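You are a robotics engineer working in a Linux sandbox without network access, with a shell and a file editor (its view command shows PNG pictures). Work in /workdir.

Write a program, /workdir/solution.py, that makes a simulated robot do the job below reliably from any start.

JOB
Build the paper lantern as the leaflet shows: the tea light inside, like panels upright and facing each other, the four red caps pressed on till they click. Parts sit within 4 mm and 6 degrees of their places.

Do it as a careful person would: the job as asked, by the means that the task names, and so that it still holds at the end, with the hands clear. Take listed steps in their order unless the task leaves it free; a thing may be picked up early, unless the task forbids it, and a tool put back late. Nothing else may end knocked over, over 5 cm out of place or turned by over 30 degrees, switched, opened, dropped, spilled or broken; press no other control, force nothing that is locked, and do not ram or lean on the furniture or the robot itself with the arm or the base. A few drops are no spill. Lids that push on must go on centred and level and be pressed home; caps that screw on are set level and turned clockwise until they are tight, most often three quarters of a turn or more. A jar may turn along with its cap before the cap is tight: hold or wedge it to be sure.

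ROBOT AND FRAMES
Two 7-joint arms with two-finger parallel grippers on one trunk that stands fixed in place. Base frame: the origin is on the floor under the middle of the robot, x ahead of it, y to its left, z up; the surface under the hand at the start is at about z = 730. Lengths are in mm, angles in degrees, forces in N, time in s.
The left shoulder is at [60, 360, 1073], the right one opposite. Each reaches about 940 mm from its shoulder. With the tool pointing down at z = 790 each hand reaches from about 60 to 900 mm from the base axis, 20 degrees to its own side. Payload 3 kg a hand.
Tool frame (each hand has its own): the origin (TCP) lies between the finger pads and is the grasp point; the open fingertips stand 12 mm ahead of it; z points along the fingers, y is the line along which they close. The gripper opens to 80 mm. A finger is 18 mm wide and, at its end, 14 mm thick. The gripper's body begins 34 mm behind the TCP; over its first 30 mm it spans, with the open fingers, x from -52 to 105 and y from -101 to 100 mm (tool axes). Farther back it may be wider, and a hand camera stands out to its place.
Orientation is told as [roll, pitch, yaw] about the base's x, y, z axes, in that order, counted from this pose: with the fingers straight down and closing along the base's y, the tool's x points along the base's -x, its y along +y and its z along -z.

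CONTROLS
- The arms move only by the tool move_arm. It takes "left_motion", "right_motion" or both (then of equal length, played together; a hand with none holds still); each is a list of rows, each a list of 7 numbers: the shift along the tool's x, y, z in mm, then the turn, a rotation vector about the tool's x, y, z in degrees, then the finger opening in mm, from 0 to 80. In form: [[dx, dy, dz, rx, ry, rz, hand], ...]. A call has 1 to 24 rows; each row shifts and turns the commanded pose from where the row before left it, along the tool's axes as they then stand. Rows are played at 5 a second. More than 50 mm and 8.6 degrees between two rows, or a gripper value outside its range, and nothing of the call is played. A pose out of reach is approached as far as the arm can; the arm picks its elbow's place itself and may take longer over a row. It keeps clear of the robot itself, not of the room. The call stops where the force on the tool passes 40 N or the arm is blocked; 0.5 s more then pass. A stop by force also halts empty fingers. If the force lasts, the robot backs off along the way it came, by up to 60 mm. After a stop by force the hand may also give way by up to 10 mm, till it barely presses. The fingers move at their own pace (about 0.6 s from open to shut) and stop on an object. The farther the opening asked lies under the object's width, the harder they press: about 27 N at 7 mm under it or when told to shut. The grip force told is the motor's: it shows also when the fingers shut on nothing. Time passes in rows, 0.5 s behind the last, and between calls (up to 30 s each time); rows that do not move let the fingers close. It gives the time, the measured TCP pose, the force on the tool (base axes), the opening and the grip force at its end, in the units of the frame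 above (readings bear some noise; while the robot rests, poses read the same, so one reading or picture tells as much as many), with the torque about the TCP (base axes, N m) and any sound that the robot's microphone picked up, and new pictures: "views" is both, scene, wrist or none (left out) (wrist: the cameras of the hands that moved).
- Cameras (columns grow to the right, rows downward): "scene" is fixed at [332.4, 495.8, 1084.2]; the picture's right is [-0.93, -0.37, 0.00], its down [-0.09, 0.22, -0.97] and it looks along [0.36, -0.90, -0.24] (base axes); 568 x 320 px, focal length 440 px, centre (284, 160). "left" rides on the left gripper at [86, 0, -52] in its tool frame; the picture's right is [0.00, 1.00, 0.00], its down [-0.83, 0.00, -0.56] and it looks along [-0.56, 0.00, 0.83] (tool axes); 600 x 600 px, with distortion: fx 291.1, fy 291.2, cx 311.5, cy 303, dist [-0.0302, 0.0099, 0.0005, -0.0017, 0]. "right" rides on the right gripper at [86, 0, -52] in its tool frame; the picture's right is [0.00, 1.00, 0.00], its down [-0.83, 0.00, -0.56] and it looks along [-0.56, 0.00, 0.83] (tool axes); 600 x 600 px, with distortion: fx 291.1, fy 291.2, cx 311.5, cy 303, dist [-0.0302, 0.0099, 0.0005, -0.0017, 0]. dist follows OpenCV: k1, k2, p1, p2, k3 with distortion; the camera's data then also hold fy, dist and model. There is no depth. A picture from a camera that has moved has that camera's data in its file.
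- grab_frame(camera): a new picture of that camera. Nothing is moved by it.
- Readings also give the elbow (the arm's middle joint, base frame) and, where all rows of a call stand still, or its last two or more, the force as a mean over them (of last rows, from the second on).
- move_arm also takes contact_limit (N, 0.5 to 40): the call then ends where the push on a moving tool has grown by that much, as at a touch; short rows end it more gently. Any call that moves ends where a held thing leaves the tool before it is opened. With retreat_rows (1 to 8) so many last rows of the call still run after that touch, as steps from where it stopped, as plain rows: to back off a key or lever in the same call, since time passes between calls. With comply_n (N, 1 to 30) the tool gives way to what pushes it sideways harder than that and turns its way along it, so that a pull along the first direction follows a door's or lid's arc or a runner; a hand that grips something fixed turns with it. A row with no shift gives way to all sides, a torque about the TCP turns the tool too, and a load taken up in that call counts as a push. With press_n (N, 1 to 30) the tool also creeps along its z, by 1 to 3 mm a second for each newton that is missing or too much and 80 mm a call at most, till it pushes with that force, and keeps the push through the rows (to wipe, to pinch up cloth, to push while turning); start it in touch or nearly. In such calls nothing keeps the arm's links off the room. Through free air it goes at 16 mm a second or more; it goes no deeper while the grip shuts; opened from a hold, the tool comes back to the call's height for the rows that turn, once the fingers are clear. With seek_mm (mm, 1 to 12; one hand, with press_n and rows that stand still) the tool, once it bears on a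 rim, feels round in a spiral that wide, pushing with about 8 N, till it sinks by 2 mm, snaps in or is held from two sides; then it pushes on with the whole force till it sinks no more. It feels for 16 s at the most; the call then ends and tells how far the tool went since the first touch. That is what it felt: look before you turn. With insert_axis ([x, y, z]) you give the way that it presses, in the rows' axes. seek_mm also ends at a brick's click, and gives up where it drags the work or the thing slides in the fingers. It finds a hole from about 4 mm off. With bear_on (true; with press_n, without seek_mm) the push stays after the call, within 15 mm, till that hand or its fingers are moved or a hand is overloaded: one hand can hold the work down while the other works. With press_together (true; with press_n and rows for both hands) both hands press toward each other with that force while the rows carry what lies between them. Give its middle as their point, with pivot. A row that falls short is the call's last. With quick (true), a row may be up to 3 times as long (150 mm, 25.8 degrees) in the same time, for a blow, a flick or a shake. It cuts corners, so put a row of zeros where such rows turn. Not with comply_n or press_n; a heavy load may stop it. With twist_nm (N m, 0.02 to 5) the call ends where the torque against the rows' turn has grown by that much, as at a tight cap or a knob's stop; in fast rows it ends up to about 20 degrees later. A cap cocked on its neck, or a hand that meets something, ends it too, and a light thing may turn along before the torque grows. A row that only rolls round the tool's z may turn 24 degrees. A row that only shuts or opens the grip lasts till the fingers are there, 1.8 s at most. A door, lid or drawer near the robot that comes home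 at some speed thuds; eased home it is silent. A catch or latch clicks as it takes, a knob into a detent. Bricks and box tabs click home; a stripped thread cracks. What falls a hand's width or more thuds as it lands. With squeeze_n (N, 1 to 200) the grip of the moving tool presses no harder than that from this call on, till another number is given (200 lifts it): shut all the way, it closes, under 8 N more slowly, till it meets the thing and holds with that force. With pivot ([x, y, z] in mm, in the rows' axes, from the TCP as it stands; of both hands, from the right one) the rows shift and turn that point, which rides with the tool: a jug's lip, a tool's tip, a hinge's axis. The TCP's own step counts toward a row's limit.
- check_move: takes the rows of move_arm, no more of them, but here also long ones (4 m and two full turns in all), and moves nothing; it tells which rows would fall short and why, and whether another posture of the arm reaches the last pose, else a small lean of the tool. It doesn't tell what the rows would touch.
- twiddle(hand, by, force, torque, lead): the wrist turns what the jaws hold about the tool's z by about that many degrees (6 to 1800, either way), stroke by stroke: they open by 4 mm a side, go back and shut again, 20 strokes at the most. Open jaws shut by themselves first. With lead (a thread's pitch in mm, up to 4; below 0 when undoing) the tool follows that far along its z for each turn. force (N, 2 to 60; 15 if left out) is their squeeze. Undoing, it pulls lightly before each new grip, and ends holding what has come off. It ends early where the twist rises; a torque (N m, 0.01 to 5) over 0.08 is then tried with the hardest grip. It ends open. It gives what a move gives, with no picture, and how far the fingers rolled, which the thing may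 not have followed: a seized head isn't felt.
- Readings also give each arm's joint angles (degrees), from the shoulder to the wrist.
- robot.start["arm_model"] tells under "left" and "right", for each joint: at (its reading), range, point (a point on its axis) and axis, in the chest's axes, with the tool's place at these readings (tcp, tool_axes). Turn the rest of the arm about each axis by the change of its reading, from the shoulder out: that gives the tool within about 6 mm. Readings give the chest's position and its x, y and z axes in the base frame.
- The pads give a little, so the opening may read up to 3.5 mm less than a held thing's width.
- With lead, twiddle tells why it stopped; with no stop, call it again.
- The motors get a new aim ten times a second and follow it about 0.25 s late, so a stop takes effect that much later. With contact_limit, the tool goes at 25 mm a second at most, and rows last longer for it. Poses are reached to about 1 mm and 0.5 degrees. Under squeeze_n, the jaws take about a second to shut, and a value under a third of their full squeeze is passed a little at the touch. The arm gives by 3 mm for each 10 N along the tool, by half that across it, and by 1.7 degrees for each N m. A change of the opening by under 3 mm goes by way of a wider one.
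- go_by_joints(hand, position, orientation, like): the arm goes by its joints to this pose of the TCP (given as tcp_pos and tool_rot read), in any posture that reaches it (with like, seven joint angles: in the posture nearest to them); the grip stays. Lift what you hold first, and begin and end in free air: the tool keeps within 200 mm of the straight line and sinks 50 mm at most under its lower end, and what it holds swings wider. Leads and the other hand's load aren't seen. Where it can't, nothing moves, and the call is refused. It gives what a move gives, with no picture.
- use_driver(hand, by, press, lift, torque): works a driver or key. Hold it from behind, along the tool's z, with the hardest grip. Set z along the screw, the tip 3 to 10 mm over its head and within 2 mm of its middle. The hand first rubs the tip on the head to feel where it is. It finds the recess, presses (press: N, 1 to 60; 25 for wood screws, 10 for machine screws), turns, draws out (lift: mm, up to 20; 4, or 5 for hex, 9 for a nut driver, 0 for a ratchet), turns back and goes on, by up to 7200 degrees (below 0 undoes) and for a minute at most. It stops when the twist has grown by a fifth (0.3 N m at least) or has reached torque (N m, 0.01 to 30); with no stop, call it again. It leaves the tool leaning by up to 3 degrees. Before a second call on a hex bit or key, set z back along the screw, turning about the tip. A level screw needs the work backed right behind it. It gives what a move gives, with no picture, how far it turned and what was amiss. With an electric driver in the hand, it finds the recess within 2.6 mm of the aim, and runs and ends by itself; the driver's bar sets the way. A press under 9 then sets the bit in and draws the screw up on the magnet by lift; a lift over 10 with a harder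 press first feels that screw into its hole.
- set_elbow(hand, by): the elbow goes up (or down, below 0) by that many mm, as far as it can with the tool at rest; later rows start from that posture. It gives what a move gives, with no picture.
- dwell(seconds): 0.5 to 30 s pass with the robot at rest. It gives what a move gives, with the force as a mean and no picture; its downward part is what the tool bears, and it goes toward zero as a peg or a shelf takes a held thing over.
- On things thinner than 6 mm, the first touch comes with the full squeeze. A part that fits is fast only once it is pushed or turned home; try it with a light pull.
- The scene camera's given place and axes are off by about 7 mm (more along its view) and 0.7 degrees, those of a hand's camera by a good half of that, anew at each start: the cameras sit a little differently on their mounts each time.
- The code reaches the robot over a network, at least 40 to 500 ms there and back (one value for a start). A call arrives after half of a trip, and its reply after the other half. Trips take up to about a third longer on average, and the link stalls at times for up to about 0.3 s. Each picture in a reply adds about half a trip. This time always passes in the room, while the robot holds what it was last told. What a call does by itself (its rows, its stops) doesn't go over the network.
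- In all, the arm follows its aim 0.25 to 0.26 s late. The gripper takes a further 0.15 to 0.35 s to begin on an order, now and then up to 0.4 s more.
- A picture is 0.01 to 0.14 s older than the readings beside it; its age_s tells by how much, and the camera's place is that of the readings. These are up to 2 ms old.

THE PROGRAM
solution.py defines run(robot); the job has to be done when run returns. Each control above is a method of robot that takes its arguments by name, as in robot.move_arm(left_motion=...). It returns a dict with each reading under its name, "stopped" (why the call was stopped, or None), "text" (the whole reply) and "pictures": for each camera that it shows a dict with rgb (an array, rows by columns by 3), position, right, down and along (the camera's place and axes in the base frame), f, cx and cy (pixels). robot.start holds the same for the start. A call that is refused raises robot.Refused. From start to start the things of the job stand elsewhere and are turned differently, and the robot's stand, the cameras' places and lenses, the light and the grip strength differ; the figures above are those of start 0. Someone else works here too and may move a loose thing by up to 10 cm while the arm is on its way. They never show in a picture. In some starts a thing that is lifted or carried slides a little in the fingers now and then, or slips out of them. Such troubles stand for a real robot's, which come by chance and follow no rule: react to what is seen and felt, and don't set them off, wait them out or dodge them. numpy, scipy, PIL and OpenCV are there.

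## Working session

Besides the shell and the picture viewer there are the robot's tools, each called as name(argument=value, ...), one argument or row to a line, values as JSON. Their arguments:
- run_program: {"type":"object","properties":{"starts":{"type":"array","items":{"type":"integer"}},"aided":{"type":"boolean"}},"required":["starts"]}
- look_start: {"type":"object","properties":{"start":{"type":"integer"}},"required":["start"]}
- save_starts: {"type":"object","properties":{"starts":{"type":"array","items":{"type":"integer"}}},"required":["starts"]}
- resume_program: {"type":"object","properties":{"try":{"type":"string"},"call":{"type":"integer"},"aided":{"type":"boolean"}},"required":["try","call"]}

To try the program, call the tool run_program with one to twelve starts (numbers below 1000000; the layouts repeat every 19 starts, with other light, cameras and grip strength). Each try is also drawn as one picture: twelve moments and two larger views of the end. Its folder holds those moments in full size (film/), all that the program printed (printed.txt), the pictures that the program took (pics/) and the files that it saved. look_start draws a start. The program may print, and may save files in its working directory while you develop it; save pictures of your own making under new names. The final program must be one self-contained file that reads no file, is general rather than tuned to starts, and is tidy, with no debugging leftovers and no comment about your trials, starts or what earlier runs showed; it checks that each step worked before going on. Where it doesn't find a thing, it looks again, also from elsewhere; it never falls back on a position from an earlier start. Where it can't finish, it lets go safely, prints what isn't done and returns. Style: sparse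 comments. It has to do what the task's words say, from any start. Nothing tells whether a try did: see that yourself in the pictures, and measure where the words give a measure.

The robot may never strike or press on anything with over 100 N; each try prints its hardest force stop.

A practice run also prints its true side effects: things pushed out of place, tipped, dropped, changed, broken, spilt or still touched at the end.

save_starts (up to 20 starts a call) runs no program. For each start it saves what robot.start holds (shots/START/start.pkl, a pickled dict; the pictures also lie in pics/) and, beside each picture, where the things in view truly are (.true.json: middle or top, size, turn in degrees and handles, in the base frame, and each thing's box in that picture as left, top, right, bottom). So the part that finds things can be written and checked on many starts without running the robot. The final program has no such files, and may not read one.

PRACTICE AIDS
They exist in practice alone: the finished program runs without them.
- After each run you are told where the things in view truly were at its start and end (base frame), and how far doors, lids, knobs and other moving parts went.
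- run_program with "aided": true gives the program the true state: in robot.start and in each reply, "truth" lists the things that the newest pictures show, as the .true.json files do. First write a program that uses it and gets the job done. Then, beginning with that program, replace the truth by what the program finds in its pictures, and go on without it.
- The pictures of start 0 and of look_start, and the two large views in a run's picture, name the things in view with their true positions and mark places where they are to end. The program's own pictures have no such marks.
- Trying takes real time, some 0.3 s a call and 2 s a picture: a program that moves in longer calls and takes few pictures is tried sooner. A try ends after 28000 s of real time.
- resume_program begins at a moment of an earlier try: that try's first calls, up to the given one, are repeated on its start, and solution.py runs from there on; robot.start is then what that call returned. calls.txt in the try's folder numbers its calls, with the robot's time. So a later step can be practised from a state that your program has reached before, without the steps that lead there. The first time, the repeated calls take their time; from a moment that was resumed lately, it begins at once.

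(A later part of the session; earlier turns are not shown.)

```bash
cd /workdir && cat src/e_plan.py src/f_job.py
```

```text
# ---------------------------------------------------------------- where to grip

ROUND = tuple(range(0, 360, 15))
TILTS = sorted(range(-55, 56, 5), key=abs)


def grips_of(kind):
    """Tool poses in the part's frame that hold it, each with a cost."""
    if kind == "frame":
        options = [(abs(tilt) + extra, at(-PITCH - 1, 0, z) @ down(yaw, tilt)) for yaw in (90, -90)
                   for tilt in TILTS[:7] for z, extra in ((7, 0), (10, 2), (13.5, 6), (15, 10))]
    elif kind == "panel":
        options = [(abs(tilt) + 0.6 * abs(x), at(x, 0, PANEL_HEIGHT - 4) @ down(0, tilt))
                   for tilt in TILTS for x in (0, -14, 14, -28, 28)]
    else:
        heights = dict(light=(21, 23, 24.5), post=(98, 102), cap=(13.8, 15, 16.5, 18.5))[kind]
        options = [(0.5 * abs(tilt) + 2 * i, at(0, 0, z) @ down(0, tilt)) for tilt in TILTS for i, z in enumerate(heights)]
    return sorted((o for o in options if clearance(moved(o[1], HAND), SHAPES[kind].solids) > 0.9), key=lambda o: o[0])


# Per kind: its width between the pads, and the turns that leave it unchanged.
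KINDS = dict(base=(0, (0,)), light=(38, ROUND), post=(20, (0, 90, 180, 270)), panel=(4, (0, 180)),
             frame=(26, (0, 90, 180, 270)), cap=(17.4, ROUND))
GRIPS = {kind: grips_of(kind) for kind in KINDS if kind != "base"}


class Part:
    def __init__(self, kind, name, pose=None):
        self.kind, self.name, self.pose, self.shape = kind, name, pose, SHAPES[kind]
        self.width, self.turns = KINDS[kind]
        self.lost = pose is None
        self.seat = None

    def solids(self):
        return moved(self.pose, self.shape.solids)

    @property
    def middle(self):
        return carry(self.pose, self.shape.middle)

    @property
    def top(self):
        return carry(self.pose, self.shape.skin)[:, 2].max()

    def posed(self, pose):
        return Part(self.kind, self.name, pose)

    def miss(self, pose):
        """How far the part is from that pose, in mm and degrees."""
        turns = [lean(inv(pose) @ self.pose)]
        if self.turns != ROUND:
            turns.append(abs(wrap(heading((inv(pose) @ self.pose)[:3, 0]), 360 / len(self.turns))))
        return norm(self.middle - carry(pose, self.shape.middle)), max(turns)


class Seat:
    """A place for a part, how far the part goes into or over it, and whether it is in the lantern."""

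    def __init__(self, pose, entry, final=True):
        self.pose, self.entry, self.final = pose, entry, final


Stance = collections.namedtuple("Stance", "cost part tool opening")
Plan = collections.namedtuple("Plan", "cost arm part seat take leave grip")


def stances(arm, part, pose, grip, rise, cants=(0,)):
    """The tool poses within reach for a grip on the part at `pose`, cheapest first."""
    found = []
    for turn, cant in itertools.product(part.turns, cants):
        T = pose @ rz(turn) @ grip @ rx(cant)
        spare = min(arm.spare_reach(T), arm.spare_reach(raised(T, rise)))
        if spare >= 0 and tool_lean(T) < 62 and arm.reaches(T):
            roll = abs(arm.split(T)[5] - heading(T[:3, 3] - arm.shoulder))
            cost = 0.25 * tool_lean(T) + 0.03 * roll + 0.5 * max(0, 10 - spare) + 1.5 * abs(cant)
            found.append(Stance(cost, pose @ rz(turn), T, 0))
    return sorted(found, key=lambda s: s.cost)


def roomiest(options, width, solids, limit):
    """The cheapest stance once tight room is counted in, if any stays under the limit."""
    best = None
    for option, (extra, dear) in itertools.product(options, ((13, 0), (6, 6))):
        cost = option.cost + dear
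        if cost >= limit or room(option.tool, solids, width + extra, enough=1) < 1:
            continue
        gap = 7.0
        for height in (7, 20, 40, 65, 95, 130):
            gap = min(gap, room(raised(option.tool, height), solids, width + extra, enough=7))
            if gap < 2:
                break
        cost += 4 * (7 - gap)
        if gap >= 2 and cost < limit:
            best, limit = option._replace(cost=cost, opening=width + extra), cost
    return best


def plan_move(arm, part, seat, solids, limit=120.0, barred=()):
    """The best way for the arm to take the part to the seat, or None."""
    best = None
    cants = (0, -5, 5, -10, 10) if part.kind == "cap" and limit > 50 else (0,)
    for index, (cost, grip) in enumerate(GRIPS[part.kind]):
        if cost >= limit:
            break
        if index in barred:
            continue
        takes = stances(arm, part, part.pose, grip, 25, cants)
        leaves = stances(arm, part, seat.pose, grip, seat.entry + 14)
        if not takes or not leaves:
            continue
        take = roomiest(takes, part.width, solids, limit - cost - leaves[0].cost)
        leave = take and roomiest(leaves, part.width, solids, limit - cost - take.cost)
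        if leave:
            limit = cost + take.cost + leave.cost
            best = Plan(limit, arm, part, seat, take, leave, index)
    return best


# ---------------------------------------------------------------- looking round

TABLE_LEVEL = 730.0
SURE = 0.55
# Views of the base: yaw, tilt, distance, and how far aside and below it lies in the picture.
RIGHT_LOOKS = ((0, -28, 240, 0, 40), (0, 8, 240, 60, 0), (-70, 25, 200, 0, 0), (-75, 0, 240, -60, 10),
               (20, -10, 165, 0, 10), (90, 0, 220, 50, 20))
LEFT_LOOKS = ((-10, -30, 270, 30, 30), (-25, -15, 330, -40, 0), (-20, -38, 230, 0, 30), (-50, -20, 340, 0, 0))
# Views of the table: the point looked at, in the base's frame, then yaw and tilt.
LOOKOUTS = ((0, -250, 0, 10), (-20, 210, 90, 15), (-40, 200, 10, 0), (-220, -20, 0, 25), (40, 0, -60, 20),
            (-200, -280, -30, 20), (40, 90, 100, 25), (-220, 240, 45, 20), (60, -160, 60, 20), (60, 240, 50, -10))


class Workshop:
    """Knows where the parts are, and finds them again."""

    def __init__(self, robot):
        self.state = dict(robot.start, sounds=[])
        self.right, self.left = (Arm(robot, self.state, side) for side in ("right", "left"))
        self.base = Part("base", "base")
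        self.parts = [self.base]
        self.board = None

    def other(self, arm):
        return self.left if arm is self.right else self.right

    def solids(self, *without):
        if self.board is None:
            return []
        known = [part for part in self.parts if part.pose is not None and part not in without]
        return moved(self.board, FIXTURES) + [solid for part in known for solid in part.solids()]

    def obstacles(self, arm, *without):
        other = [(B, half + 12) for B, half in self.other(arm).solids()]
        return self.solids(arm.load, *without) + other

    def floor(self, points):
        """The height of the board or the table under each point."""
        below = np.c_[points[:, :2], np.full(len(points), self.board[2, 3] - BASE_HEIGHT - 4)]
        off_board = distances(below, moved(self.board, [BOARD])) > 0
        return self.board[2, 3] - BASE_HEIGHT - BOARD_THICK * off_board

    def look(self, arm):
        view = arm.look()
        view.blocks += self.other(arm).solids()
        return view

    def among(self, views, part):
        solids = self.solids(part)
        return [view.within(np.eye(4), solids) for view in views]

    def travel(self, arm, goal, opening=None, also=()):
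        opening = arm.opening if opening is None or arm.load else opening
        path = arm.route(goal, self.obstacles(arm) + list(also), opening)
        if path is None:
            return False
        arm.opening = float(opening)
        stopped = arm.go(*path)
        if stopped:
            raise Trouble(f"the {arm.side} arm was stopped on its way: {stopped}")
        return True

    def park(self, arm):
        goal = at(*arm.shoulder + (350, 70 * arm.sign, 0)) @ down()
        if norm(arm.pose[:3, 3] - goal[:3, 3]) > 30 and not self.travel(arm, goal):
            arm.go(raised(arm.pose, max(0, goal[2, 3] - 40 - arm.pose[2, 3])), goal, contact_limit=10)

    def face(self, arm, part, also=(), unlike=(), ranges=(190, 240, 300)):
        """Brings the arm's camera to a clear view of the part, from a side other than the `unlike` views."""
        points = carry(part.pose, part.shape.skin[::1 + len(part.shape.skin) // 40])
        sight = self.solids(part) + self.other(arm).solids()
        solids = self.obstacles(arm) + list(also)
        yaw_now = arm.split(arm.pose)[5]
        other = self.other(arm).track(self.other(arm).pose)
        options = []
        for yaw, tilt, distance in itertools.product(range(-180, 180, 15), (-45, -30, -15, 0, 15, 30), ranges):
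            T = arm.facing(part.middle, yaw, tilt, distance)
            if not arm.reaches(T) or arm.spare_reach(T) < 10 or cdist(arm.track(T), other).min() < 200:
                continue
            eye = (T @ arm.mount)[:3, 3]
            line = unit(eye - part.middle)
            cost = 60 * hidden(eye, points, sight, 0, 3).mean() + 0.06 * distance + 0.1 * abs(tilt)
            cost += 0.03 * abs(arm.split(T)[5] - yaw_now)
            cost += sum(120 * max(0, line @ unit(view.eye[:3, 3] - part.middle) - 0.75) for view in unlike)
            if part.kind == "panel":
                cost += 70 * max(0, 0.65 - abs(line @ part.pose[:3, 1]))
            options.append((cost, T))
        roomy = (T for _, T in sorted(options, key=lambda o: o[0]) if room(T, solids, 80) >= 22)
        return any(self.travel(arm, T, 80, also) for T in itertools.islice(roomy, 6))

    def find_base(self):
        arm, shape = self.right, self.base.shape
        for ahead, aside in ((500, 130), (480, -80), (430, 330), (380, 130)):
            if not self.travel(arm, at(*arm.shoulder + (ahead, aside, 10)) @ down(0, 12), 80):
                continue
            view = self.look(arm)
            found = spots(shape, np.eye(4), range(-40, 50, 10), [view], lambda g: np.full(len(g), TABLE_LEVEL + 32),
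                          ((350, 1050), (-750, 450)))
            grid = {0: span(9, 1.5), 1: span(9, 1.5), 5: span(7, 1.75)}
            fits = [locate(shape, T, [view], T, grid, (5, 5, 8, 0, 0, 3), 3) for T in itertools.islice(found, 4)]
            pose, quality = max(fits, key=lambda f: f[1], default=(None, 0))
            note("base", quality)  #D
            if quality > 0.75:
                self.board = self.base.pose = pose
                self.base.lost = False
                return view
        raise Trouble("the base was not found")

    def calibrate(self, arm, looks):
        """Measures how the arm's camera sits and what its tint is. The first arm also fixes the base's pose."""
        views, before = [], self.base.pose
        for yaw, tilt, *place in looks:
            T = arm.facing(before[:3, 3], yaw + heading(before[:3, 0]), tilt, *place)
            if arm.reaches(T) and room(T, self.obstacles(arm), 80) >= 20 and self.travel(arm, T, 80):
                views.append(self.look(arm))
        if len(views) < 2:
            raise Trouble(f"the {arm.side} camera could not get a look at the base")
        clear = self.among(views, self.base)
        arm.offset, pose, qualities = calibrate(clear, before, arm is self.left)
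        note("calibrated", arm.side, six(arm.offset), six(pose), qualities)  #D
        if np.median(qualities) < 0.75:
            raise Trouble(f"the {arm.side} camera's pictures do not agree on the base")
        if arm is self.right:
            self.board = pose
            for part in self.parts:
                if part.pose is not None:
                    part.pose = pose @ inv(before) @ part.pose
        board = carry(pose, [(x, y, -BASE_HEIGHT) for x in range(-190, 120, 12) for y in range(-170, 120, 12)])
        shades = [sample(v.chroma(), v.project(board))[v.sees(board)] for v in self.among(views, None)]
        arm.tint = np.median(np.vstack(shades), 0) - BOARD_CHROMA
        return [arm.correct(view) for view in views]

    def refit(self, part, views, search=6.0, spread=(3, 3, 0.5, 0.7, 0.7, 2)):
        """Fits the part near where it is thought to be, and tells whether it is there."""
        views = self.among(views, part)
        pivot, grid = at(*part.middle), {0: span(search, 1), 1: span(search, 1)}
        racked = part.kind == "panel" and any(norm((self.board @ slot - part.pose)[:3, 3]) < 12 for slot in PANEL_SLOTS)
        if racked:
            pivot, grid, spread = part.pose, {0: span(8, 1), 3: span(5, 0.5)}, (3, 0.7, 0.4, 2, 0.3, 0.7)
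        pose = refine(part.shape, part.pose, views, pivot, spread)
        quality = agreement(part.shape, pose, views)[0]
        if quality < 0.72 or racked:
            pose, quality = max((pose, quality), locate(part.shape, part.pose, views, pivot, grid, spread, 3),
                                key=lambda f: f[1])
        note("refit", part.name, six(inv(pivot) @ pose @ inv(part.pose) @ pivot), quality)  #D
        show(part, pose, views)  #D
        if quality >= SURE:
            part.pose, part.lost = pose, False
        return quality >= SURE

    def search(self, part, views):
        """Looks for the part all over the table in these views."""
        shape = part.shape
        views, solids = self.among(views, part), self.solids(part)
        area = self.board[:2, 3, None] + np.array([(-380, 200), (-500, 480)])
        yaws = range(0, 90, 10) if part.kind == "frame" else [0]
        found = spots(shape, np.eye(4), yaws, views, lambda g: self.floor(g) + shape.middle[2], area)
        free = (T for T in found if clearance(moved(raised(T, 12), shape.solids), solids) > -5)
        for T in itertools.islice(free, 6):
            grid = {0: span(9, 1.5), 1: span(9, 1.5)}
            pivot, spread = at(*carry(T, shape.middle)), (4, 4, 4, 5, 5, 4)
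            pose, quality = locate(shape, T, views, pivot, grid, spread, 3)
            if quality < 0.72:
                grid = {0: span(9, 3), 1: span(9, 3), 2: span(4, 4), 3: span(24, 8), 4: span(24, 8)}
                pose, quality = max((pose, quality), locate(shape, T, views, pivot, grid, spread, 8), key=lambda f: f[1])
            note("search", part.name, six(T), six(pose), quality)  #D
            if quality >= SURE:
                part.pose, part.lost = pose, False
                return True
        return False

    def find(self, part):
        """Looks from more and more places till the part is found."""
        self.park(self.left)
        views = []
        if part.pose is not None and self.face(self.right, part, ranges=(240, 300)):
            views.append(self.look(self.right))
            if self.refit(part, views):
                return
        part.pose, part.lost = None, True
        for x, y, yaw, tilt in LOOKOUTS:
            T = self.right.facing(carry(self.board, (x, y, -BASE_HEIGHT)), yaw, tilt, 380)
            if self.right.reaches(T) and self.travel(self.right, T, 80):
                views.append(self.look(self.right))
                if len(views) > 1 and self.search(part, views):
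                    return
        raise Trouble(f"the {part.name} was not found")

    def survey(self):
        self.park(self.left)
        overview = self.find_base()
        B = self.base.pose
        self.posts = [Part("post", "post", B @ slot) for slot in POST_SLOTS]
        self.panels = [Part("panel", "panel", B @ slot) for slot in PANEL_SLOTS]
        self.frame = Part("frame", "top frame", B @ FRAME_SLOT)
        self.light = Part("light", "tea light")
        self.caps = [Part("cap", "cap") for _ in range(4)]
        self.parts += [*self.posts, *self.panels, self.frame, self.light, *self.caps]

        views = self.calibrate(self.right, RIGHT_LOOKS) + [self.right.correct(overview)]
        for x, y, yaw, tilt in LOOKOUTS[:3]:
            T = self.right.facing(carry(self.board, (x, y, -BASE_HEIGHT)), yaw, tilt, 380)
            if self.right.reaches(T) and self.travel(self.right, T, 80):
                views.append(self.look(self.right))
        self.park(self.right)
        views += self.calibrate(self.left, LEFT_LOOKS)
        self.park(self.left)

        for part in self.parts[1:]:
            if part.pose is None or not self.refit(part, views, 4, (2, 2, 0.3, 2, 2, 2)):
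                part.pose = None
                if not self.search(part, views):
                    self.find(part)
        for panel in self.panels:
            panel.name = self.print_on(panel, views) + " panel"
        note([(p.name, six(inv(self.base.pose) @ p.pose)) for p in self.parts])  #D

    def print_on(self, panel, views):
        paper = carry(panel.pose, [(x, 0, z) for x in range(-36, 37, 4) for z in range(20, 92, 4)])
        shares = {"red": 0.0, "blue": 0.0}
        for view, colour in itertools.product(self.among(views, panel), shares):
            squareness = (unit(view.eye[:3, 3] - panel.middle) @ panel.pose[:3, 1]) ** 2
            shares[colour] += squareness * sample(view.mask(colour), view.project(paper))[view.sees(paper)].sum()
        note("print", shares)  #D
        return "blossom" if shares["red"] > shares["blue"] else "wave"
```

```bash
cd /workdir && cat src/g_hand.py src/h_build.py src/z_dev.py
```

```text
# ---------------------------------------------------------------- handling

class Handler(Workshop):
    """Takes one part from where it is to a seat."""

    def plan(self, part, seats, limit=120.0):
        """The cheapest way to move the part to one of the seats that the arm also confirms."""
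        solids = self.solids(part)
        barred = collections.defaultdict(list)
        for _ in range(5):
            best = None
            for bound in sorted({min(limit, 30), limit}):
                for (arm, extra), seat in itertools.product(((self.right, 0), (self.left, 10)), seats):
                    plan = plan_move(arm, part, seat, solids, (best.cost if best else bound) - extra, barred[arm, seat])
                    best = plan._replace(cost=plan.cost + extra) if plan else best
                if best:
                    break
            if best is None:
                return None
            take, leave = best.take.tool, best.leave.tool
            self.park(self.other(best.arm))
            if best.arm.can([raised(take, 25), take, raised(leave, best.seat.entry + 14), leave]):
                return best
            note("cannot", best.arm.side, best.arm.split(take), best.arm.split(leave))  #D
            barred[best.arm, best.seat].append(best.grip)
        return None

    def confirm(self, arm, part, search):
        if not self.refit(part, [self.look(arm)], search):
            part.lost = True
            raise Trouble(f"the {part.name} is not where it was")

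    def pick(self, plan):
        """Takes the part, looking twice on the way in."""
        arm, part, take = plan.arm, plan.part, plan.take
        note("PICK", part.name, arm.side, plan.cost, arm.split(take.tool), take.opening, arm.split(plan.leave.tool))  #D
        planned, edge_on = part.middle, part.kind == "panel"
        grip = inv(part.pose) @ take.tool @ at(0, -arm.midway, 0)
        clear = part.top - take.tool[2, 3] + 18
        if edge_on and self.face(arm, part):
            self.confirm(arm, part, 12)
        if not self.travel(arm, arm.drawn_in(raised(part.pose @ grip, clear + 35)), max(take.opening, 44)):
            raise Trouble(f"no way leads to the {part.name}")
        if not edge_on:
            self.confirm(arm, part, 12)
        if norm(part.middle - planned) > (8 if edge_on else 4):
            raise Trouble(f"the {part.name} has shifted")
        arm.opening = float(take.opening)
        arm.go(arm.drawn_in(raised(part.pose @ grip, clear + 3)), pace=20.0)
        if not edge_on:
            self.confirm(arm, part, 4)
        goal = part.pose @ grip
        arm.align(arm.drawn_in(raised(goal, clear)), within=0.9)
        if arm.go(raised(goal, 2.5), pace=5.0, contact_limit=5):
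            arm.rise(clear + 10)
            part.lost = True
            raise Trouble(f"the fingers met something beside the {part.name}")
        arm.align(goal, within=0.4)
        arm.set_fingers(0)
        note("gripped", arm.gap, arm.read("wrist_force"), six(inv(goal) @ arm.pose))  #D
        if not max(part.width - 4.5, 1.5) < arm.gap < part.width + 1.5:
            arm.set_fingers(take.opening)
            arm.rise(clear + 10)
            part.lost = True
            raise Trouble(f"the fingers missed the {part.name}")
        arm.load, arm.hold = part, at(0, arm.midway, 0) @ inv(GRIPS[part.kind][plan.grip][1])
        part.seat = None
        if arm.rise(25, 8.0):
            raise Trouble(f"the {part.name} did not come free")

    def measure_hold(self, arm, helper=None):
        """Fits the held part to fresh pictures, as it may have slid in the fingers."""
        part = arm.load
        views = [self.look(arm)] + ([self.look(helper)] if helper else [])
        b = self.among(views[:1], self.base)  #D
        note("base seen", six(inv(self.base.pose) @ refine(self.base.shape, self.base.pose, b, self.base.pose, (1, 1, 0, 0, 0, 0.5))), *agreement(self.base.shape, self.base.pose, b))  #D
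        views = [view.within(arm.pose) for view in self.among(views, part)]
        spread = (3, 1, 2, 0, 2, 0) if part.kind == "cap" else (4, 1, 4, 0.7, 4, 0.7)
        hold, quality = locate(part.shape, arm.hold, views, np.eye(4), {1: span(2.5, 0.25)}, spread, 3)
        first = quality  #D
        for turn, good in ((0, 0.8), (16, 0.68 if part.kind == "cap" else 0.8)):
            if quality < good:
                grid = {0: span(10, 1), 2: span(14, 1), 4: span(turn, 1)}
                other, better = locate(part.shape, arm.hold, views, np.eye(4), grid, spread, 8)
                if better > quality + 0.06:
                    hold, quality = other, better
        note("hold", part.name, six(hold @ inv(arm.hold)), first, quality, arm.gap)  #D
        show(part, hold, views)  #D
        if quality >= SURE:
            arm.hold, part.pose = hold, arm.pose @ hold
        if quality >= 0.7 and part.kind != "frame":
            arm.midway = -inv(hold)[1, 3]
        return quality

    def watch(self, arm, seat, over):
        """Brings the other hand's camera to the held part, clear of this hand's way down."""
        helper = self.other(arm)
        way = [(B, half + 20) for height in np.linspace(0, over, 6)
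               for B, half in moved(raised(seat, height) @ inv(arm.hold), HAND)]
        return helper if self.face(helper, arm.load, way, ranges=(240, 300, 360)) else None

    def sink(self, arm, seat, entry, seek):
        """Lets the held part down with a light push, and tells whether it got to the bottom."""
        def height():
            return arm.load.pose[2, 3] - seat[2, 3]

        for _ in range(8):
            before = height()
            if 20 < before < entry - 5:
                arm.go(raised(arm.pose, 5 - before), pace=5.0, contact_limit=8, comply_n=3)
            arm.press(5, 10)
            note("sunk", six(inv(seat) @ arm.load.pose), arm.read("wrist_force"))  #D
            if arm.read("wrist_force")[2] < 2.5 and before - height() > 1.5 and height() > -3:
                continue
            if height() < 3:
                return True
            if before - height() > 1.5:
                continue
            if not seek or height() < entry - 6:
                return False
            seek = False
            arm.press(8, 10, seek_mm=4)
            note("sought", six(inv(seat) @ arm.load.pose), arm.read("wrist_force"))  #D
        return False

    def put(self, arm, seat, pose, opening):
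        """Carries the held part over the seat, lines it up, lets it in and lets go. `pose` is the seat's, turned to suit."""
        part = arm.load
        between_pins = part.kind == "panel" and seat.final
        over = seat.entry + (PIN + 8 if between_pins else 14)
        if not self.travel(arm, arm.drawn_in(raised(pose, over) @ inv(arm.hold))):
            raise Trouble(f"no way leads to the place for the {part.name}")
        foot = (0, 0, -TENON if part.kind == "post" else 0)
        helper, self.state["sounds"] = None, []
        for attempt in range(6):
            if helper is None and (part.kind == "panel" or attempt >= 2):
                helper = self.watch(arm, pose, over)
            self.measure_hold(arm, helper)
            goal, tip = pose @ inv(arm.hold), carry(arm.hold, foot)
            if helper and not arm.can([raised(goal, over), goal]):
                self.park(helper)
                helper = None
            if between_pins:
                arm.align(arm.drawn_in(raised(goal, over - 3)), tip, 0.8)
                arm.go(raised(goal, seat.entry + 3), pace=5.0, contact_limit=3)
            arm.align(raised(goal, seat.entry + 3), tip, 0.3 if seat.entry else 1.0)
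            note("aligned", six(inv(pose) @ part.pose), arm.read("wrist_force"))  #D
            if self.sink(arm, pose, seat.entry, attempt % 2 == 1):
                break
            arm.rise(over - (part.pose[2, 3] - pose[2, 3]), 8.0)
        else:
            raise Trouble(f"the {part.name} did not go in")
        if part.kind == "cap" and seat.final:
            self.click(arm)
        self.let_go(arm, opening)
        self.check(part, seat, pose, helper or arm)

    def click(self, arm):
        for force in (8, 11, 14):
            if self.state["sounds"][-1:] == ["snap"]:
                break
            arm.press(force, 6)
            note("cap", force, arm.load.pose[2, 3] - self.base.pose[2, 3], arm.read("wrist_force"))  #D
        arm.press(2, 5)

    def let_go(self, arm, opening):
        part, arm.load = arm.load, None
        arm.set_fingers(opening)
        arm.rise(max(part.top - arm.pose[2, 3], 0) + 40, 12.0)

    def check(self, part, seat, pose, arm):
        """Looks whether the part sits on its seat, from a second place if the first look doesn't show it."""
        part.pose, views = pose, [self.look(arm)]
        seen = self.refit(part, views, 4, (2, 2, 2, 2, 2, 2))
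        if not seen or any(np.greater(part.miss(seat.pose), (2.5, 3.5))):
            self.park(self.other(arm))
            part.pose = pose
            if self.face(arm, part, unlike=views):
                views.append(self.look(arm))
            seen = self.refit(part, views, 6, (3, 3, 3, 3, 3, 3))
        note("LEFT", part.name, six(inv(pose) @ part.pose), seen)  #D
        if not seen:
            part.lost = True
            raise Trouble(f"the {part.name} is not where it was put")
        if seat.final and any(np.greater(part.miss(seat.pose), (3.5, 5))):
            raise Trouble(f"the {part.name} does not sit right")
        part.seat = seat if seat.final else None

    def carry_out(self, plan):
        self.pick(plan)
        self.put(plan.arm, plan.seat, plan.leave.part, plan.leave.opening)

    def rests(self, part):
        """Free places outside the lantern where the part stands safely, best first."""
        B = self.board
        if part.kind in ("light", "cap"):
            others = self.solids(part)[2:]
            places = [B @ at(x, y, -BASE_HEIGHT) for x in (-170, -145) for y in range(-200, 101, 20)]
            places.sort(key=lambda T: 0.02 * norm(T[:3, 3] - part.middle) - clearance(part.posed(T).solids(), others, 60))
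            return [Seat(T, 0, False) for T in places[:2]]
        slots, entry = dict(post=(POST_SLOTS, TENON), panel=(PANEL_SLOTS, 12), frame=([FRAME_SLOT], 0))[part.kind]
        others = [solid for other in self.parts[1:] if other is not part and other.pose is not None for solid in other.solids()]
        return [Seat(B @ slot, entry, False) for slot in slots if clearance(part.posed(B @ slot).solids(), others) > 3]

    def set_aside(self, arm):
        """Puts the held part down in a safe place."""
        part = arm.load
        self.park(self.other(arm))
        solids, grip = self.solids(part), inv(arm.hold)
        for seat in self.rests(part):
            leave = roomiest(stances(arm, part, seat.pose, grip, seat.entry + 14), part.width, solids, 200)
            if leave and arm.load:
                try:
                    return self.put(arm, seat, leave.part, leave.opening)
                except Trouble as trouble:
                    print(trouble)
        if arm.load:
            depth = carry(part.pose, part.shape.skin)[:, 2].min() - self.floor(part.middle[None])[0]
            arm.go(raised(arm.pose, -depth), pace=5.0, contact_limit=4)
            self.let_go(arm, part.width + 13)
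            part.lost = True


# ---------------------------------------------------------------- the leaflet's steps

class Builder(Handler):
    def __init__(self, robot):
        super().__init__(robot)
        self.seats = {}

    def steps(self):
        return [("the tea light", [self.light]), ("the posts", self.posts),
                ("the blossom panels", [p for p in self.panels if "blossom" in p.name]),
                ("the wave panels", [p for p in self.panels if "wave" in p.name]),
                ("the top frame", [self.frame]), ("the caps", self.caps)]

    def pins(self):
        """Where the four pins leave the posts: as seen once a post stands, else as drawn."""
        B, out = self.base.pose, []
        for sx, sy in CORNERS:
            drawn = carry(B, (sx * PITCH, sy * PITCH, POST_BODY))
            seen = [carry(post.pose, (0, 0, POST_BODY)) for post in self.posts if post.seat]
            out.append(np.r_[next((p for p in seen if norm(p - drawn) < 8), drawn)[:2], drawn[2]])
        return np.array(out)

    def seats_for(self, part):
        B, pins = self.base.pose, self.pins()
        if part.kind == "light":
            return [Seat(B, 7)]
        if part.kind == "post":
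            return [Seat(B @ at(sx * PITCH, sy * PITCH), TENON) for sx, sy in CORNERS]
        if part.kind == "panel":
            pairs = ((0, 1), (2, 3)) if "blossom" in part.name else ((0, 2), (1, 3))
            return [Seat(at(*(pins[i] + pins[j]) / 2 - POST_BODY * UP) @ rz(heading(pins[j] - pins[i])), POST_BODY)
                    for i, j in pairs]
        if part.kind == "frame":
            return [Seat(at(*pins.mean(0)) @ rz(heading(B[:3, 0])), PIN)]
        return [Seat(at(*pin + FRAME_THICK * UP), PIN - FRAME_THICK) for pin in pins]

    def free_seats(self, part):
        taken = [other.seat.pose[:3, 3] for other in self.parts if other.seat and other.kind == part.kind]
        return [seat for seat in self.seats_for(part) if all(norm(seat.pose[:3, 3] - t) > 20 for t in taken)]

    def hemmed_in(self):
        """The loose caps that the hand could hardly get at once the lantern stands."""
        lantern = [box((-62, 62), (-62, 62), (0, POST_BODY)),
                   box((-FRAME_HALF, FRAME_HALF), (-FRAME_HALF, FRAME_HALF), (POST_BODY, POST_BODY + FRAME_THICK))]
        later = [*self.posts, *self.panels, self.frame, self.light]
        out = []
        for cap in self.caps:
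            if cap.seat is None and not cap.lost:
                solids = self.solids(cap, *later) + moved(self.base.pose, lantern)
                if not any(plan_move(self.right, cap, seat, solids, 45) for seat in self.seats_for(cap)[::3]):
                    out.append(cap)
        return out

    def next_plan(self, loose):
        """The next move for a step with these parts still loose."""
        seats = self.free_seats(loose[0])
        loose = sorted(loose, key=lambda part: -norm(part.middle - self.right.shoulder))
        if loose[0].kind in ("light", "post"):
            for cap in self.hemmed_in():
                plan = self.plan(cap, self.rests(cap), 90)
                if plan:
                    return plan
                loose.sort(key=lambda part: norm(part.middle - cap.middle))
                seats = [max(seats, key=lambda seat: norm(seat.pose[:3, 3] - cap.middle))]
        for limit, part in itertools.product((45, 120), loose):
            plan = self.plan(part, seats, limit)
            if plan:
                return plan
            if limit == 45 and part is loose[-1]:
                plan = self.relay(loose, seats)
                if plan:
                    return plan
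        raise Trouble(f"the {loose[0].name} cannot be gripped where it is")

    def relay(self, loose, seats):
        """A move to a resting place from which the lantern is in easy reach."""
        for part in loose:
            solids = self.solids(part)
            rests = [rest for rest in self.rests(part) if norm(rest.pose[:3, 3] - part.pose[:3, 3]) > 20
                     and any(plan_move(self.right, part.posed(rest.pose), seat, solids, 30) for seat in seats)]
            plan = self.plan(part, rests)
            if plan:
                return plan
        return None

    def do_step(self, parts):
        troubles = 0
        for _ in range(6 * len(parts) + 12):
            loose = [part for part in parts if part.seat is None]
            if not loose:
                return
            try:
                for part in self.parts:
                    if part.lost:
                        self.find(part)
                self.carry_out(self.next_plan(loose))
            except Trouble as trouble:
                print(trouble)
                note("TROUBLE", trouble)  #D
                troubles += 1
                self.free_hands()
                if troubles > 4 + len(parts):
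                    raise
            checkpoint(self, "")  #D
        raise Trouble("the step took too many moves")

    def free_hands(self):
        for arm in (self.right, self.left):
            if arm.load:
                self.set_aside(arm)

    def build(self):
        for _, parts in self.steps():
            self.do_step(parts)
        self.park(self.left)
        self.park(self.right)


def run(robot):
    job = Builder(robot)
    try:
        job.survey()
        checkpoint(job, "surveyed")  #D
        job.build()
    except Trouble as trouble:
        print("Not finished:", trouble)


# ---- practice hooks
import pickle as _pickle, traceback as _tb, time as _time, base64 as _b64, zlib as _zlib
np.set_printoptions(precision=2, suppress=True, linewidth=220)
_D = dict(n=0, t=0, shows=[], log=None, replies=[], resume=None)


def six(T):
    return np.r_[T[:3, 3], turn_of(T)]


def _fmt(a):
    if isinstance(a, (float, np.floating)):
        return f"{a:.2f}"
    if isinstance(a, (list, tuple)):
        return "[" + " ".join(map(_fmt, a)) + "]"
    if isinstance(a, dict):
        return "{" + " ".join(f"{k}:{_fmt(v)}" for k, v in a.items()) + "}"
    if isinstance(a, np.ndarray) and a.ndim == 1:
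        return "(" + " ".join(f"{v:.1f}" for v in a) + ")"
    return str(a)


def note(*a):
    if _D["log"] is None:
        _D["log"] = open("log.txt", "w")
    print(_D["n"], f"{_D['t']:.0f}s", *map(_fmt, a), file=_D["log"], flush=True)


def show(part, T, views):
    for view in views[-2:]:
        sh = part.shape
        uv = view.project(carry(T, sh.points[outline(sh, T, view)]))
        A = uv if len(uv) else np.array([[0, 0], [599, 599]])
        c, half, n = (A.min(0) + A.max(0)) / 2, (A.max(0) - A.min(0)).max() / 2 + 25, 400
        sc = n / (2 * half)
        M = np.array([[-sc, 0, n / 2 + sc * c[0]], [0, -sc, n / 2 + sc * c[1]]])
        im = cv2.warpAffine(view.rgb[:, :, ::-1].astype(np.uint8), M, (n, n), flags=cv2.INTER_CUBIC)
        im = (255 * (im / 255.) ** .8).astype(np.uint8)
        for q in uv @ M[:, :2].T + M[:, 2]:
            cv2.circle(im, (int(q[0] * 16), int(q[1] * 16)), 12, (0, 255, 0), -1, cv2.LINE_AA, 4)
        _D["shows"].append(1)
        cv2.imwrite(f"fit_{_D['n']:04d}_{len(_D['shows']):03d}.jpg", im)


def checkpoint(job, name):
    def plain(o):
        d = {k: v for k, v in vars(o).items() if k not in ("robot", "state", "shape", "load")}
        if d.get("seat"):
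            d["seat"] = vars(d["seat"])
        return d
    index = {id(p): i for i, p in enumerate(job.parts)}
    def ref(v):
        if isinstance(v, Part):
            return ("part", index[id(v)])
        if isinstance(v, list):
            return [ref(x) for x in v]
        return v
    data = dict(parts=[plain(p) for p in job.parts], right=plain(job.right), left=plain(job.left), n=_D["n"],
                state={k: v for k, v in job.state.items() if k != "pictures"},
                job={k: ref(v) for k, v in vars(job).items() if k not in ("state", "right", "left", "parts")})
    _pickle.dump(data, open(f"check_{_D['n']:04d}.pkl", "wb"))


def restore(data, robot):
    job = Builder.__new__(Builder)
    job.state = dict(data["state"])
    job.parts = []
    for d in data["parts"]:
        p = Part(d["kind"], d["name"])
        vars(p).update(d)
        if d.get("seat"):
            p.seat = Seat.__new__(Seat)
            vars(p.seat).update(d["seat"])
        job.parts.append(p)
    def deref(v):
        if isinstance(v, tuple) and v and isinstance(v[0], str) and v[0] == "part":
            return job.parts[v[1]]
        return [deref(x) for x in v] if isinstance(v, list) else v
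    vars(job).update({k: deref(v) for k, v in data["job"].items()})
    for side in ("right", "left"):
        arm = Arm.__new__(Arm)
        vars(arm).update(data[side], robot=robot, state=job.state, load=None)
        setattr(job, side, arm)
    return job


class _Tap:
    def __init__(self, robot):
        self.r, self.start, self.Refused = robot, robot.start, robot.Refused
        self.f = open("replies.pkl", "wb")
        self.save("start", {}, robot.start)

    def save(self, name, kw, reply):
        slim = {k: v for k, v in reply.items() if k != "pictures"}
        slim["pictures"] = {c: {k: v for k, v in p.items() if k != "rgb"} for c, p in (reply.get("pictures") or {}).items()}
        _pickle.dump((name, kw, slim), self.f)
        self.f.flush()

    def __getattr__(self, name):
        def call(**kw):
            _D["n"] += 1
            try:
                reply = getattr(self.r, name)(**kw)
            except self.Refused as e:
                note("  refused", name, e)
                self.save(name, kw, dict(refused=str(e)))
                raise
            self.save(name, kw, reply)
            _D["t"] = reply.get("t", _D["t"])
            text = reply.get("text", "")
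            if name == "check_move":
                if "fall short:" in text:
                    note("  check:", text[:200])
            elif name != "grab_frame":
                extra = [l for l in text.split("\n") if not l.startswith(("t:", "left_", "right_", "chest", "stops so far", "left joints allow", "right joints allow"))]
                if extra:
                    note("  reply:", " | ".join(extra)[:260])
            return reply
        return call


_run = run


def run(robot):
    t0 = _time.process_time()
    try:
        if _D["resume"]:
            data = _pickle.loads(_zlib.decompress(_b64.b64decode(_D["resume"])))
            _D["n"] = data["n"]
            job = restore(data, _Tap(robot))
            try:
                job.build()
            except Trouble as trouble:
                print("Not finished:", trouble)
        else:
            _run(_Tap(robot))
    except Exception:
        note(_tb.format_exc())
        print(_tb.format_exc()[-600:])
    note("end; cpu", _time.process_time() - t0)
```

```bash
cd /workdir && ls runs runs/* | head -60; cat tmp/sum.py; cat tmp/rep.py; cat tmp/dev.py; python3 tmp/sum.py 007; python3 tmp/sum.py 008
```

```text
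runs:
002_start1
003_start1
004_start1
005_start0
005_start10
005_start2
005_start3
005_start5
005_start7
006_start1
006_start7
007_start0
007_start1
007_start3
007_start7
008_start10
008_start11
008_start12
008_start13
008_start14
008_start15
008_start2
008_start4
008_start5
008_start6
008_start8
008_start9

runs/002_start1:
base1.pkl
base2.pkl
calls.txt
cap1.pkl
film
film.png
frame1.pkl
frame2.pkl
leaf1.pkl
leaf2.pkl
leaf3.pkl
leaf4.pkl
over1.pkl
panel1.pkl
panel2.pkl
panel3.pkl
pics
post1.pkl
post2.pkl
post3.pkl
post4.pkl
printed.txt
solution.py
tea1.pkl

runs/003_start1:
cal0.pkl
cal1.pkl
cal2.pkl
cal3.pkl
import sys,glob,re,numpy as np
for d in sorted(glob.glob('/workdir/runs/%s_*'%sys.argv[1]),key=lambda d:int(d.split('start')[1])):
    L=open(d+'/log.txt').read().splitlines(); out=[]; sounds=[]
    for l in L:
        w=l.split()
        if 'heard:' in l: sounds+=re.search(r'heard: ([a-z, ]*)',l).group(1).replace(',',' ').split()
        v=re.search(r'\(([-0-9. ]*)\)',l); v=np.array(v.group(1).split(),float) if v else None
        if 'TROUBLE' in l or 'sought' in l or 'Traceback' in l or 'Error' in l or 'stopped in' in l or 'out of reach' in l: out.append(l[:150])
        elif ' hold ' in l and (np.abs(v[[0,2]]).max()>2.5 or np.abs(v[3:]).max()>2.5 or float(w[-2])<.68): out.append(l)
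        elif ' LEFT ' in l and (np.abs(v).max()>2.2): out.append(l)
    print('==',d.split('/')[-1],'picks',sum('gripped' in l for l in L),'aligns',sum('aligned' in l for l in L),' '.join(sounds),L[-1])
    for l in out[:int(sys.argv[2]) if len(sys.argv)>2 else 12]: print('    ',l)
import pickle,sys,numpy as np
def load(d):
    f=open(d+'/replies.pkl','rb'); R=[]
    while True:
        try: R.append(pickle.load(f))
        except EOFError: return R
if __name__=='__main__':
    R=load(sys.argv[1]); off=int(sys.argv[4]) if len(sys.argv)>4 else 0
    for i in range(int(sys.argv[2]),int(sys.argv[3])+1):
        n,kw,r=R[i-off]
        if n!='move_arm': print(i,n); continue
        s='left' if 'left_motion' in kw else 'right'
        rows=np.array(kw[s+'_motion'])
        print(i,s,len(rows),rows[:,:3].sum(0).round(1),rows[-1,6],{k:v for k,v in kw.items() if 'motion' not in k and 'axis' not in k},r.get('t'),r.get(s+'_tcp_pos'),r.get(s+'_tool_rot'),'F',r.get(s+'_wrist_force'),'gap',r.get(s+'_finger_gap'),r.get(s+'_gripper_force'),(r.get('stopped') or '')[:60], 'CLICK' if 'click' in r['text'] else '')
import sys,glob,pickle,json,time
src=''.join(open(f).read() for f in sorted(glob.glob('/workdir/src/[a-y]_*.py')))
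exec(compile(src,'sol','exec'),globals())
np.set_printoptions(precision=2,suppress=True,linewidth=160)
MOUNT={}
def toolpose(st,h):
    T=at(*st[h+'_tcp_pos']); T[:3,:3]=Rotation.from_euler('xyz',st[h+'_tool_rot'],degrees=True).as_matrix()@np.diag([-1.,1,-1]); return T
def oldview(f,off=np.eye(4),blocks=()):
    d=pickle.load(open(f,'rb')); h,p=list(d['pictures'].items())[0]
    if 'state' in d:
        tool=toolpose(d['state'],h); gap=d['state'][h+'_finger_gap']
    else:
        tool=camera_pose(p)@inv(at(86.9,0,-52.1)@ry(-34.2)@rz(90)); gap=80
    v=View(p,off,np.zeros(2),moved(tool,finger_boxes(gap)+PALM)+list(blocks)); v.tool=tool; v.truth=d.get('truth'); return v
def draw(view,items,half=None,sc=2,label='',size=None):
    im=view.rgb[:,:,::-1].astype(np.uint8); UV=[]
    for sh,T in items:
        UV.append(view.project(carry(T,sh.points[outline(sh,T,view)])))
    A=np.vstack(UV) if sum(map(len,UV)) else np.array([[0,0],[599,599]])
    c=(A.min(0)+A.max(0))/2
    if half is None: half=(A.max(0)-A.min(0)).max()/2+15
    if size: sc=size/(2*half)
    n=size or int(2*half*sc)
    M=np.array([[-sc,0,n/2+sc*c[0]],[0,-sc,n/2+sc*c[1]]])
    im=cv2.warpAffine(im,M,(n,n),flags=cv2.INTER_CUBIC); im=(255*(im/255.)**.75).astype(np.uint8)
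    for uv in UV:
        for q in uv@M[:,:2].T+M[:,2]: cv2.circle(im,(int(q[0]*16),int(q[1]*16)),14,(0,255,0),-1,cv2.LINE_AA,4)
    cv2.putText(im,label,(3,14),0,.45,(0,255,255),1)
    return im
def sheet(ims,cols,out='/workdir/tmp/a.png'):
    H=max(i.shape[0] for i in ims);W=max(i.shape[1] for i in ims)
    ims=[np.pad(i,((0,H-i.shape[0]),(0,W-i.shape[1]),(0,0))) for i in ims]
    while len(ims)%cols: ims.append(ims[0]*0)
    cv2.imwrite(out,np.vstack([np.hstack(ims[i:i+cols]) for i in range(0,len(ims),cols)]))
def six(T): return np.r_[T[:3,3],turn_of(T)]
sys.path.insert(0,'/workdir/tmp')
from rep import load as load_replies
import os
def note(*a): pass
def show(*a): pass
def checkpoint(*a): pass
def run_state(d,call=None):
    fs=sorted(glob.glob(d+'/check_*.pkl'))
    if call is not None: fs=[f for f in fs if int(f[-8:-4])<=call] or fs[:1]
    return pickle.load(open(fs[-1],'rb'))
_z=open('/workdir/src/z_dev.py').read()
exec(_z[_z.index('def restore'):_z.index('class _Tap')])
def run_job(d,call=None): return restore(run_state(d,call),None)
def run_view(d,call,job,R=None,off=0):
    R=R or load_replies(d); n,kw,r=R[call-off]; side=kw['camera']; p=dict(r['pictures'][side])
    fs=sorted((f for f in glob.glob(f'{d}/pics/*.png') if '/000_' not in f),key=lambda f:int(f.split('/')[-1].split('_')[0]))
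    total=sum(x[0]=='grab_frame' for x in R)
    p['rgb']=cv2.imread(fs[len(fs)-total+sum(x[0]=='grab_frame' for x in R[:call-off])])[:,:,::-1]
    arm=getattr(job,side); tool=camera_pose(p)@inv(arm.mount)
    gap=next(x[2][side+'_finger_gap'] for x in R[call-off::-1] if side+'_finger_gap' in x[2])
    v=View(p,arm.offset,arm.tint,moved(tool,PALM+finger_boxes(float(np.clip(gap,0,80))))); v.tool=tool; return v
== 007_start0 picks 16 aligns 17 snap pop snap snap pop pop snap snap snap snap 531 749s end; cpu 85.14
     57 109s hold tea light (-1.1 -0.0 1.3 0.2 -0.8 0.0) 0.66 0.66 34.80
     114 195s hold cap (5.7 -0.4 0.7 0.0 -7.2 0.0) 0.27 0.84 17.30
     201 303s TROUBLE the blossom panel has shifted
     205 304s TROUBLE the blossom panel is not where it was
     307 451s LEFT wave panel (-0.0 0.0 -2.6 1.3 0.0 -0.1) True
     487 687s hold cap (0.3 0.0 0.7 0.0 -7.9 0.0) 0.73 0.81 17.20
== 007_start1 picks 9 aligns 9 thud 463 831s end; cpu 169.50
     176 292s TROUBLE the blossom panel has shifted
     182 297s TROUBLE the blossom panel is not where it was
     191 309s TROUBLE the blossom panel is not where it was
     261 422s hold blossom panel (0.3 0.1 4.0 -0.3 -0.4 -0.3) 0.74 0.85 3.10
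     293 474s   reply: heard: thud | stopped in row 14 (left hand): the held thing left the tool; the commanded pose is now the measured one
     294 475s TROUBLE the wave panel slipped out of the fingers
     306 496s TROUBLE the wave panel has shifted
     312 501s TROUBLE the wave panel is not where it was
     345 583s TROUBLE the wave panel was not found
     400 671s TROUBLE the wave panel is not where it was
     433 754s TROUBLE the wave panel was not found
     463 831s TROUBLE the wave panel was not found
== 007_start3 picks 17 aligns 17 snap snap snap snap pop pop snap snap 532 934s end; cpu 95.09
     59 125s hold cap (-1.2 -0.7 0.0 0.0 -6.7 0.0) 0.74 0.81 17.20
     79 164s hold tea light (-2.8 0.0 1.1 -0.2 -0.8 0.1) 0.41 0.55 35.20
     119 245s TROUBLE the cap is not where it was
     465 820s hold cap (-0.3 0.3 -0.2 0.0 -7.0 0.0) 0.73 0.78 17.10
     493 865s hold cap (-2.7 -0.3 1.0 0.0 0.3 0.0) 0.81 0.81 16.90
== 007_start7 picks 14 aligns 15 snap pop snap snap 488 657s end; cpu 61.40
     57 106s hold tea light (-1.8 1.7 0.8 0.0 -1.0 -0.0) 0.67 0.67 35.30
     245 341s LEFT blossom panel (0.4 -4.4 0.5 -2.7 0.4 0.6) True
     392 536s hold cap (0.6 0.3 -1.4 0.0 7.6 0.0) 0.82 0.86 16.90
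     423 576s hold cap (3.8 -0.1 -3.0 0.0 -0.1 0.0) 0.72 0.76 17.20
     469 630s hold cap (1.7 -0.1 -2.0 0.0 6.6 0.0) 0.83 0.89 16.90
== 008_start2 picks 15 aligns 16 snap snap snap snap 485 755s end; cpu 92.73
     155 267s hold post (-0.5 -0.0 16.7 -0.3 1.6 0.0) 0.38 0.60 19.00
     163 280s hold post (0.8 0.1 3.8 0.3 0.2 -0.0) 0.63 0.82 19.00
     216 356s hold blossom panel (1.6 0.0 11.2 0.0 0.4 -0.1) 0.62 0.93 2.60
     254 415s hold blossom panel (0.5 0.1 3.7 0.0 -0.4 -0.2) 0.71 0.87 2.90
== 008_start4 picks 14 aligns 14 snap snap snap snap 434 609s end; cpu 57.96
     60 109s hold tea light (0.0 0.6 -0.3 -0.2 0.6 -0.0) 0.61 0.61 34.60
     264 387s LEFT wave panel (-2.4 -1.2 -0.6 -0.0 0.7 -0.6) True
     369 531s hold cap (-0.6 -0.0 2.9 0.0 0.4 0.0) 0.33 0.86 16.50
== 008_start5 picks 16 aligns 16 snap snap snap snap 503 711s end; cpu 117.00
     63 111s hold tea light (-0.2 -0.4 0.1 0.3 0.1 0.0) 0.66 0.66 35.00
     325 482s hold wave panel (1.0 -0.3 -0.9 -0.1 -0.0 -0.4) 0.64 0.64 3.40
== 008_start6 picks 14 aligns 14 snap snap snap snap 450 650s end; cpu 67.16
     385 565s LEFT cap (0.8 0.4 0.2 2.8 0.2 -0.1) True
== 008_start8 picks 17 aligns 17 snap snap snap snap 557 769s end; cpu 64.67
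     61 115s hold cap (2.1 -0.6 -3.0 0.0 -1.0 0.0) 0.62 0.85 16.90
     70 128s LEFT cap (3.2 -0.1 -0.1 0.2 0.2 -0.1) True
     94 159s TROUBLE the tea light is not where it was
     544 751s hold cap (2.9 -0.3 -2.4 0.0 -0.1 0.0) 0.74 0.74 17.00
== 008_start9 picks 14 aligns 14 snap snap snap snap 433 672s end; cpu 55.04
== 008_start10 picks 15 aligns 15 snap snap snap snap 484 646s end; cpu 68.63
     62 112s hold tea light (-3.1 -0.4 5.2 0.2 -1.3 -0.0) 0.52 0.73 34.50
     229 316s TROUBLE the left arm was stopped on its way: it fell short
     237 327s hold blossom panel (-1.3 -0.1 5.3 -0.2 0.9 0.0) 0.66 0.87 3.30
     244 336s LEFT blossom panel (-0.9 0.1 -0.2 2.3 0.1 0.0) True
== 008_start11 picks 14 aligns 14 snap snap snap snap 422 700s end; cpu 62.27
== 008_start12 picks 16 aligns 17 snap snap snap snap 523 920s end; cpu 62.07
     87 179s hold tea light (0.6 0.1 -0.5 -0.0 -2.3 -0.0) 0.66 0.66 34.90
     287 527s   reply: right hand out of reach, approached as far as the arm can: row 15 (row 15: the arm would meet the robot's body; short by 2.0 mm and 
     288 528s   reply: stopped in row 2 (left hand): the arm was blocked (arm near the other arm); the commanded pose is now the measured one
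     290 531s   reply: stopped in row 2 (left hand): the arm was blocked (arm near the other arm); the commanded pose is now the measured one
     292 534s   reply: stopped in row 2 (right hand): the arm was blocked (arm near the other arm); the commanded pose is now the measured one
     294 537s   reply: stopped in row 4 (left hand): the arm was blocked (arm near the other arm); the commanded pose is now the measured one
     296 540s   reply: stopped in row 2 (right hand): the arm was blocked (arm near the other arm); the commanded pose is now the measured one
     313 568s   reply: right hand out of reach, approached as far as the arm can: row 15 (row 15: the arm would meet the robot's body; short by 4.0 mm and 
     314 571s   reply: stopped in row 7 (left hand): the arm was blocked (arm near the other arm); the commanded pose is now the measured one
     316 574s   reply: stopped in row 4 (left hand): the arm was blocked (arm near the other arm); the commanded pose is now the measured one
     318 577s   reply: stopped in row 4 (right hand): the arm was blocked (arm near the other arm); the commanded pose is now the measured one
     320 580s   reply: stopped in row 3 (right hand): the arm was blocked (arm near the other arm); the commanded pose is now the measured one
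== 008_start13 picks 14 aligns 14 snap snap snap snap 431 622s end; cpu 68.91
== 008_start14 picks 14 aligns 14 snap snap snap snap 437 649s end; cpu 61.12
     60 117s hold tea light (-1.0 0.7 0.1 -0.2 -0.6 0.0) 0.63 0.63 35.20
== 008_start15 picks 15 aligns 17 snap snap snap snap 499 667s end; cpu 68.63
     347 474s LEFT wave panel (0.6 2.4 -0.8 -0.6 -0.1 0.7) True
     402 555s sought (1.4 -0.8 11.4 0.3 -0.4 -1.0) [-0.10 0.20 10.20]
```

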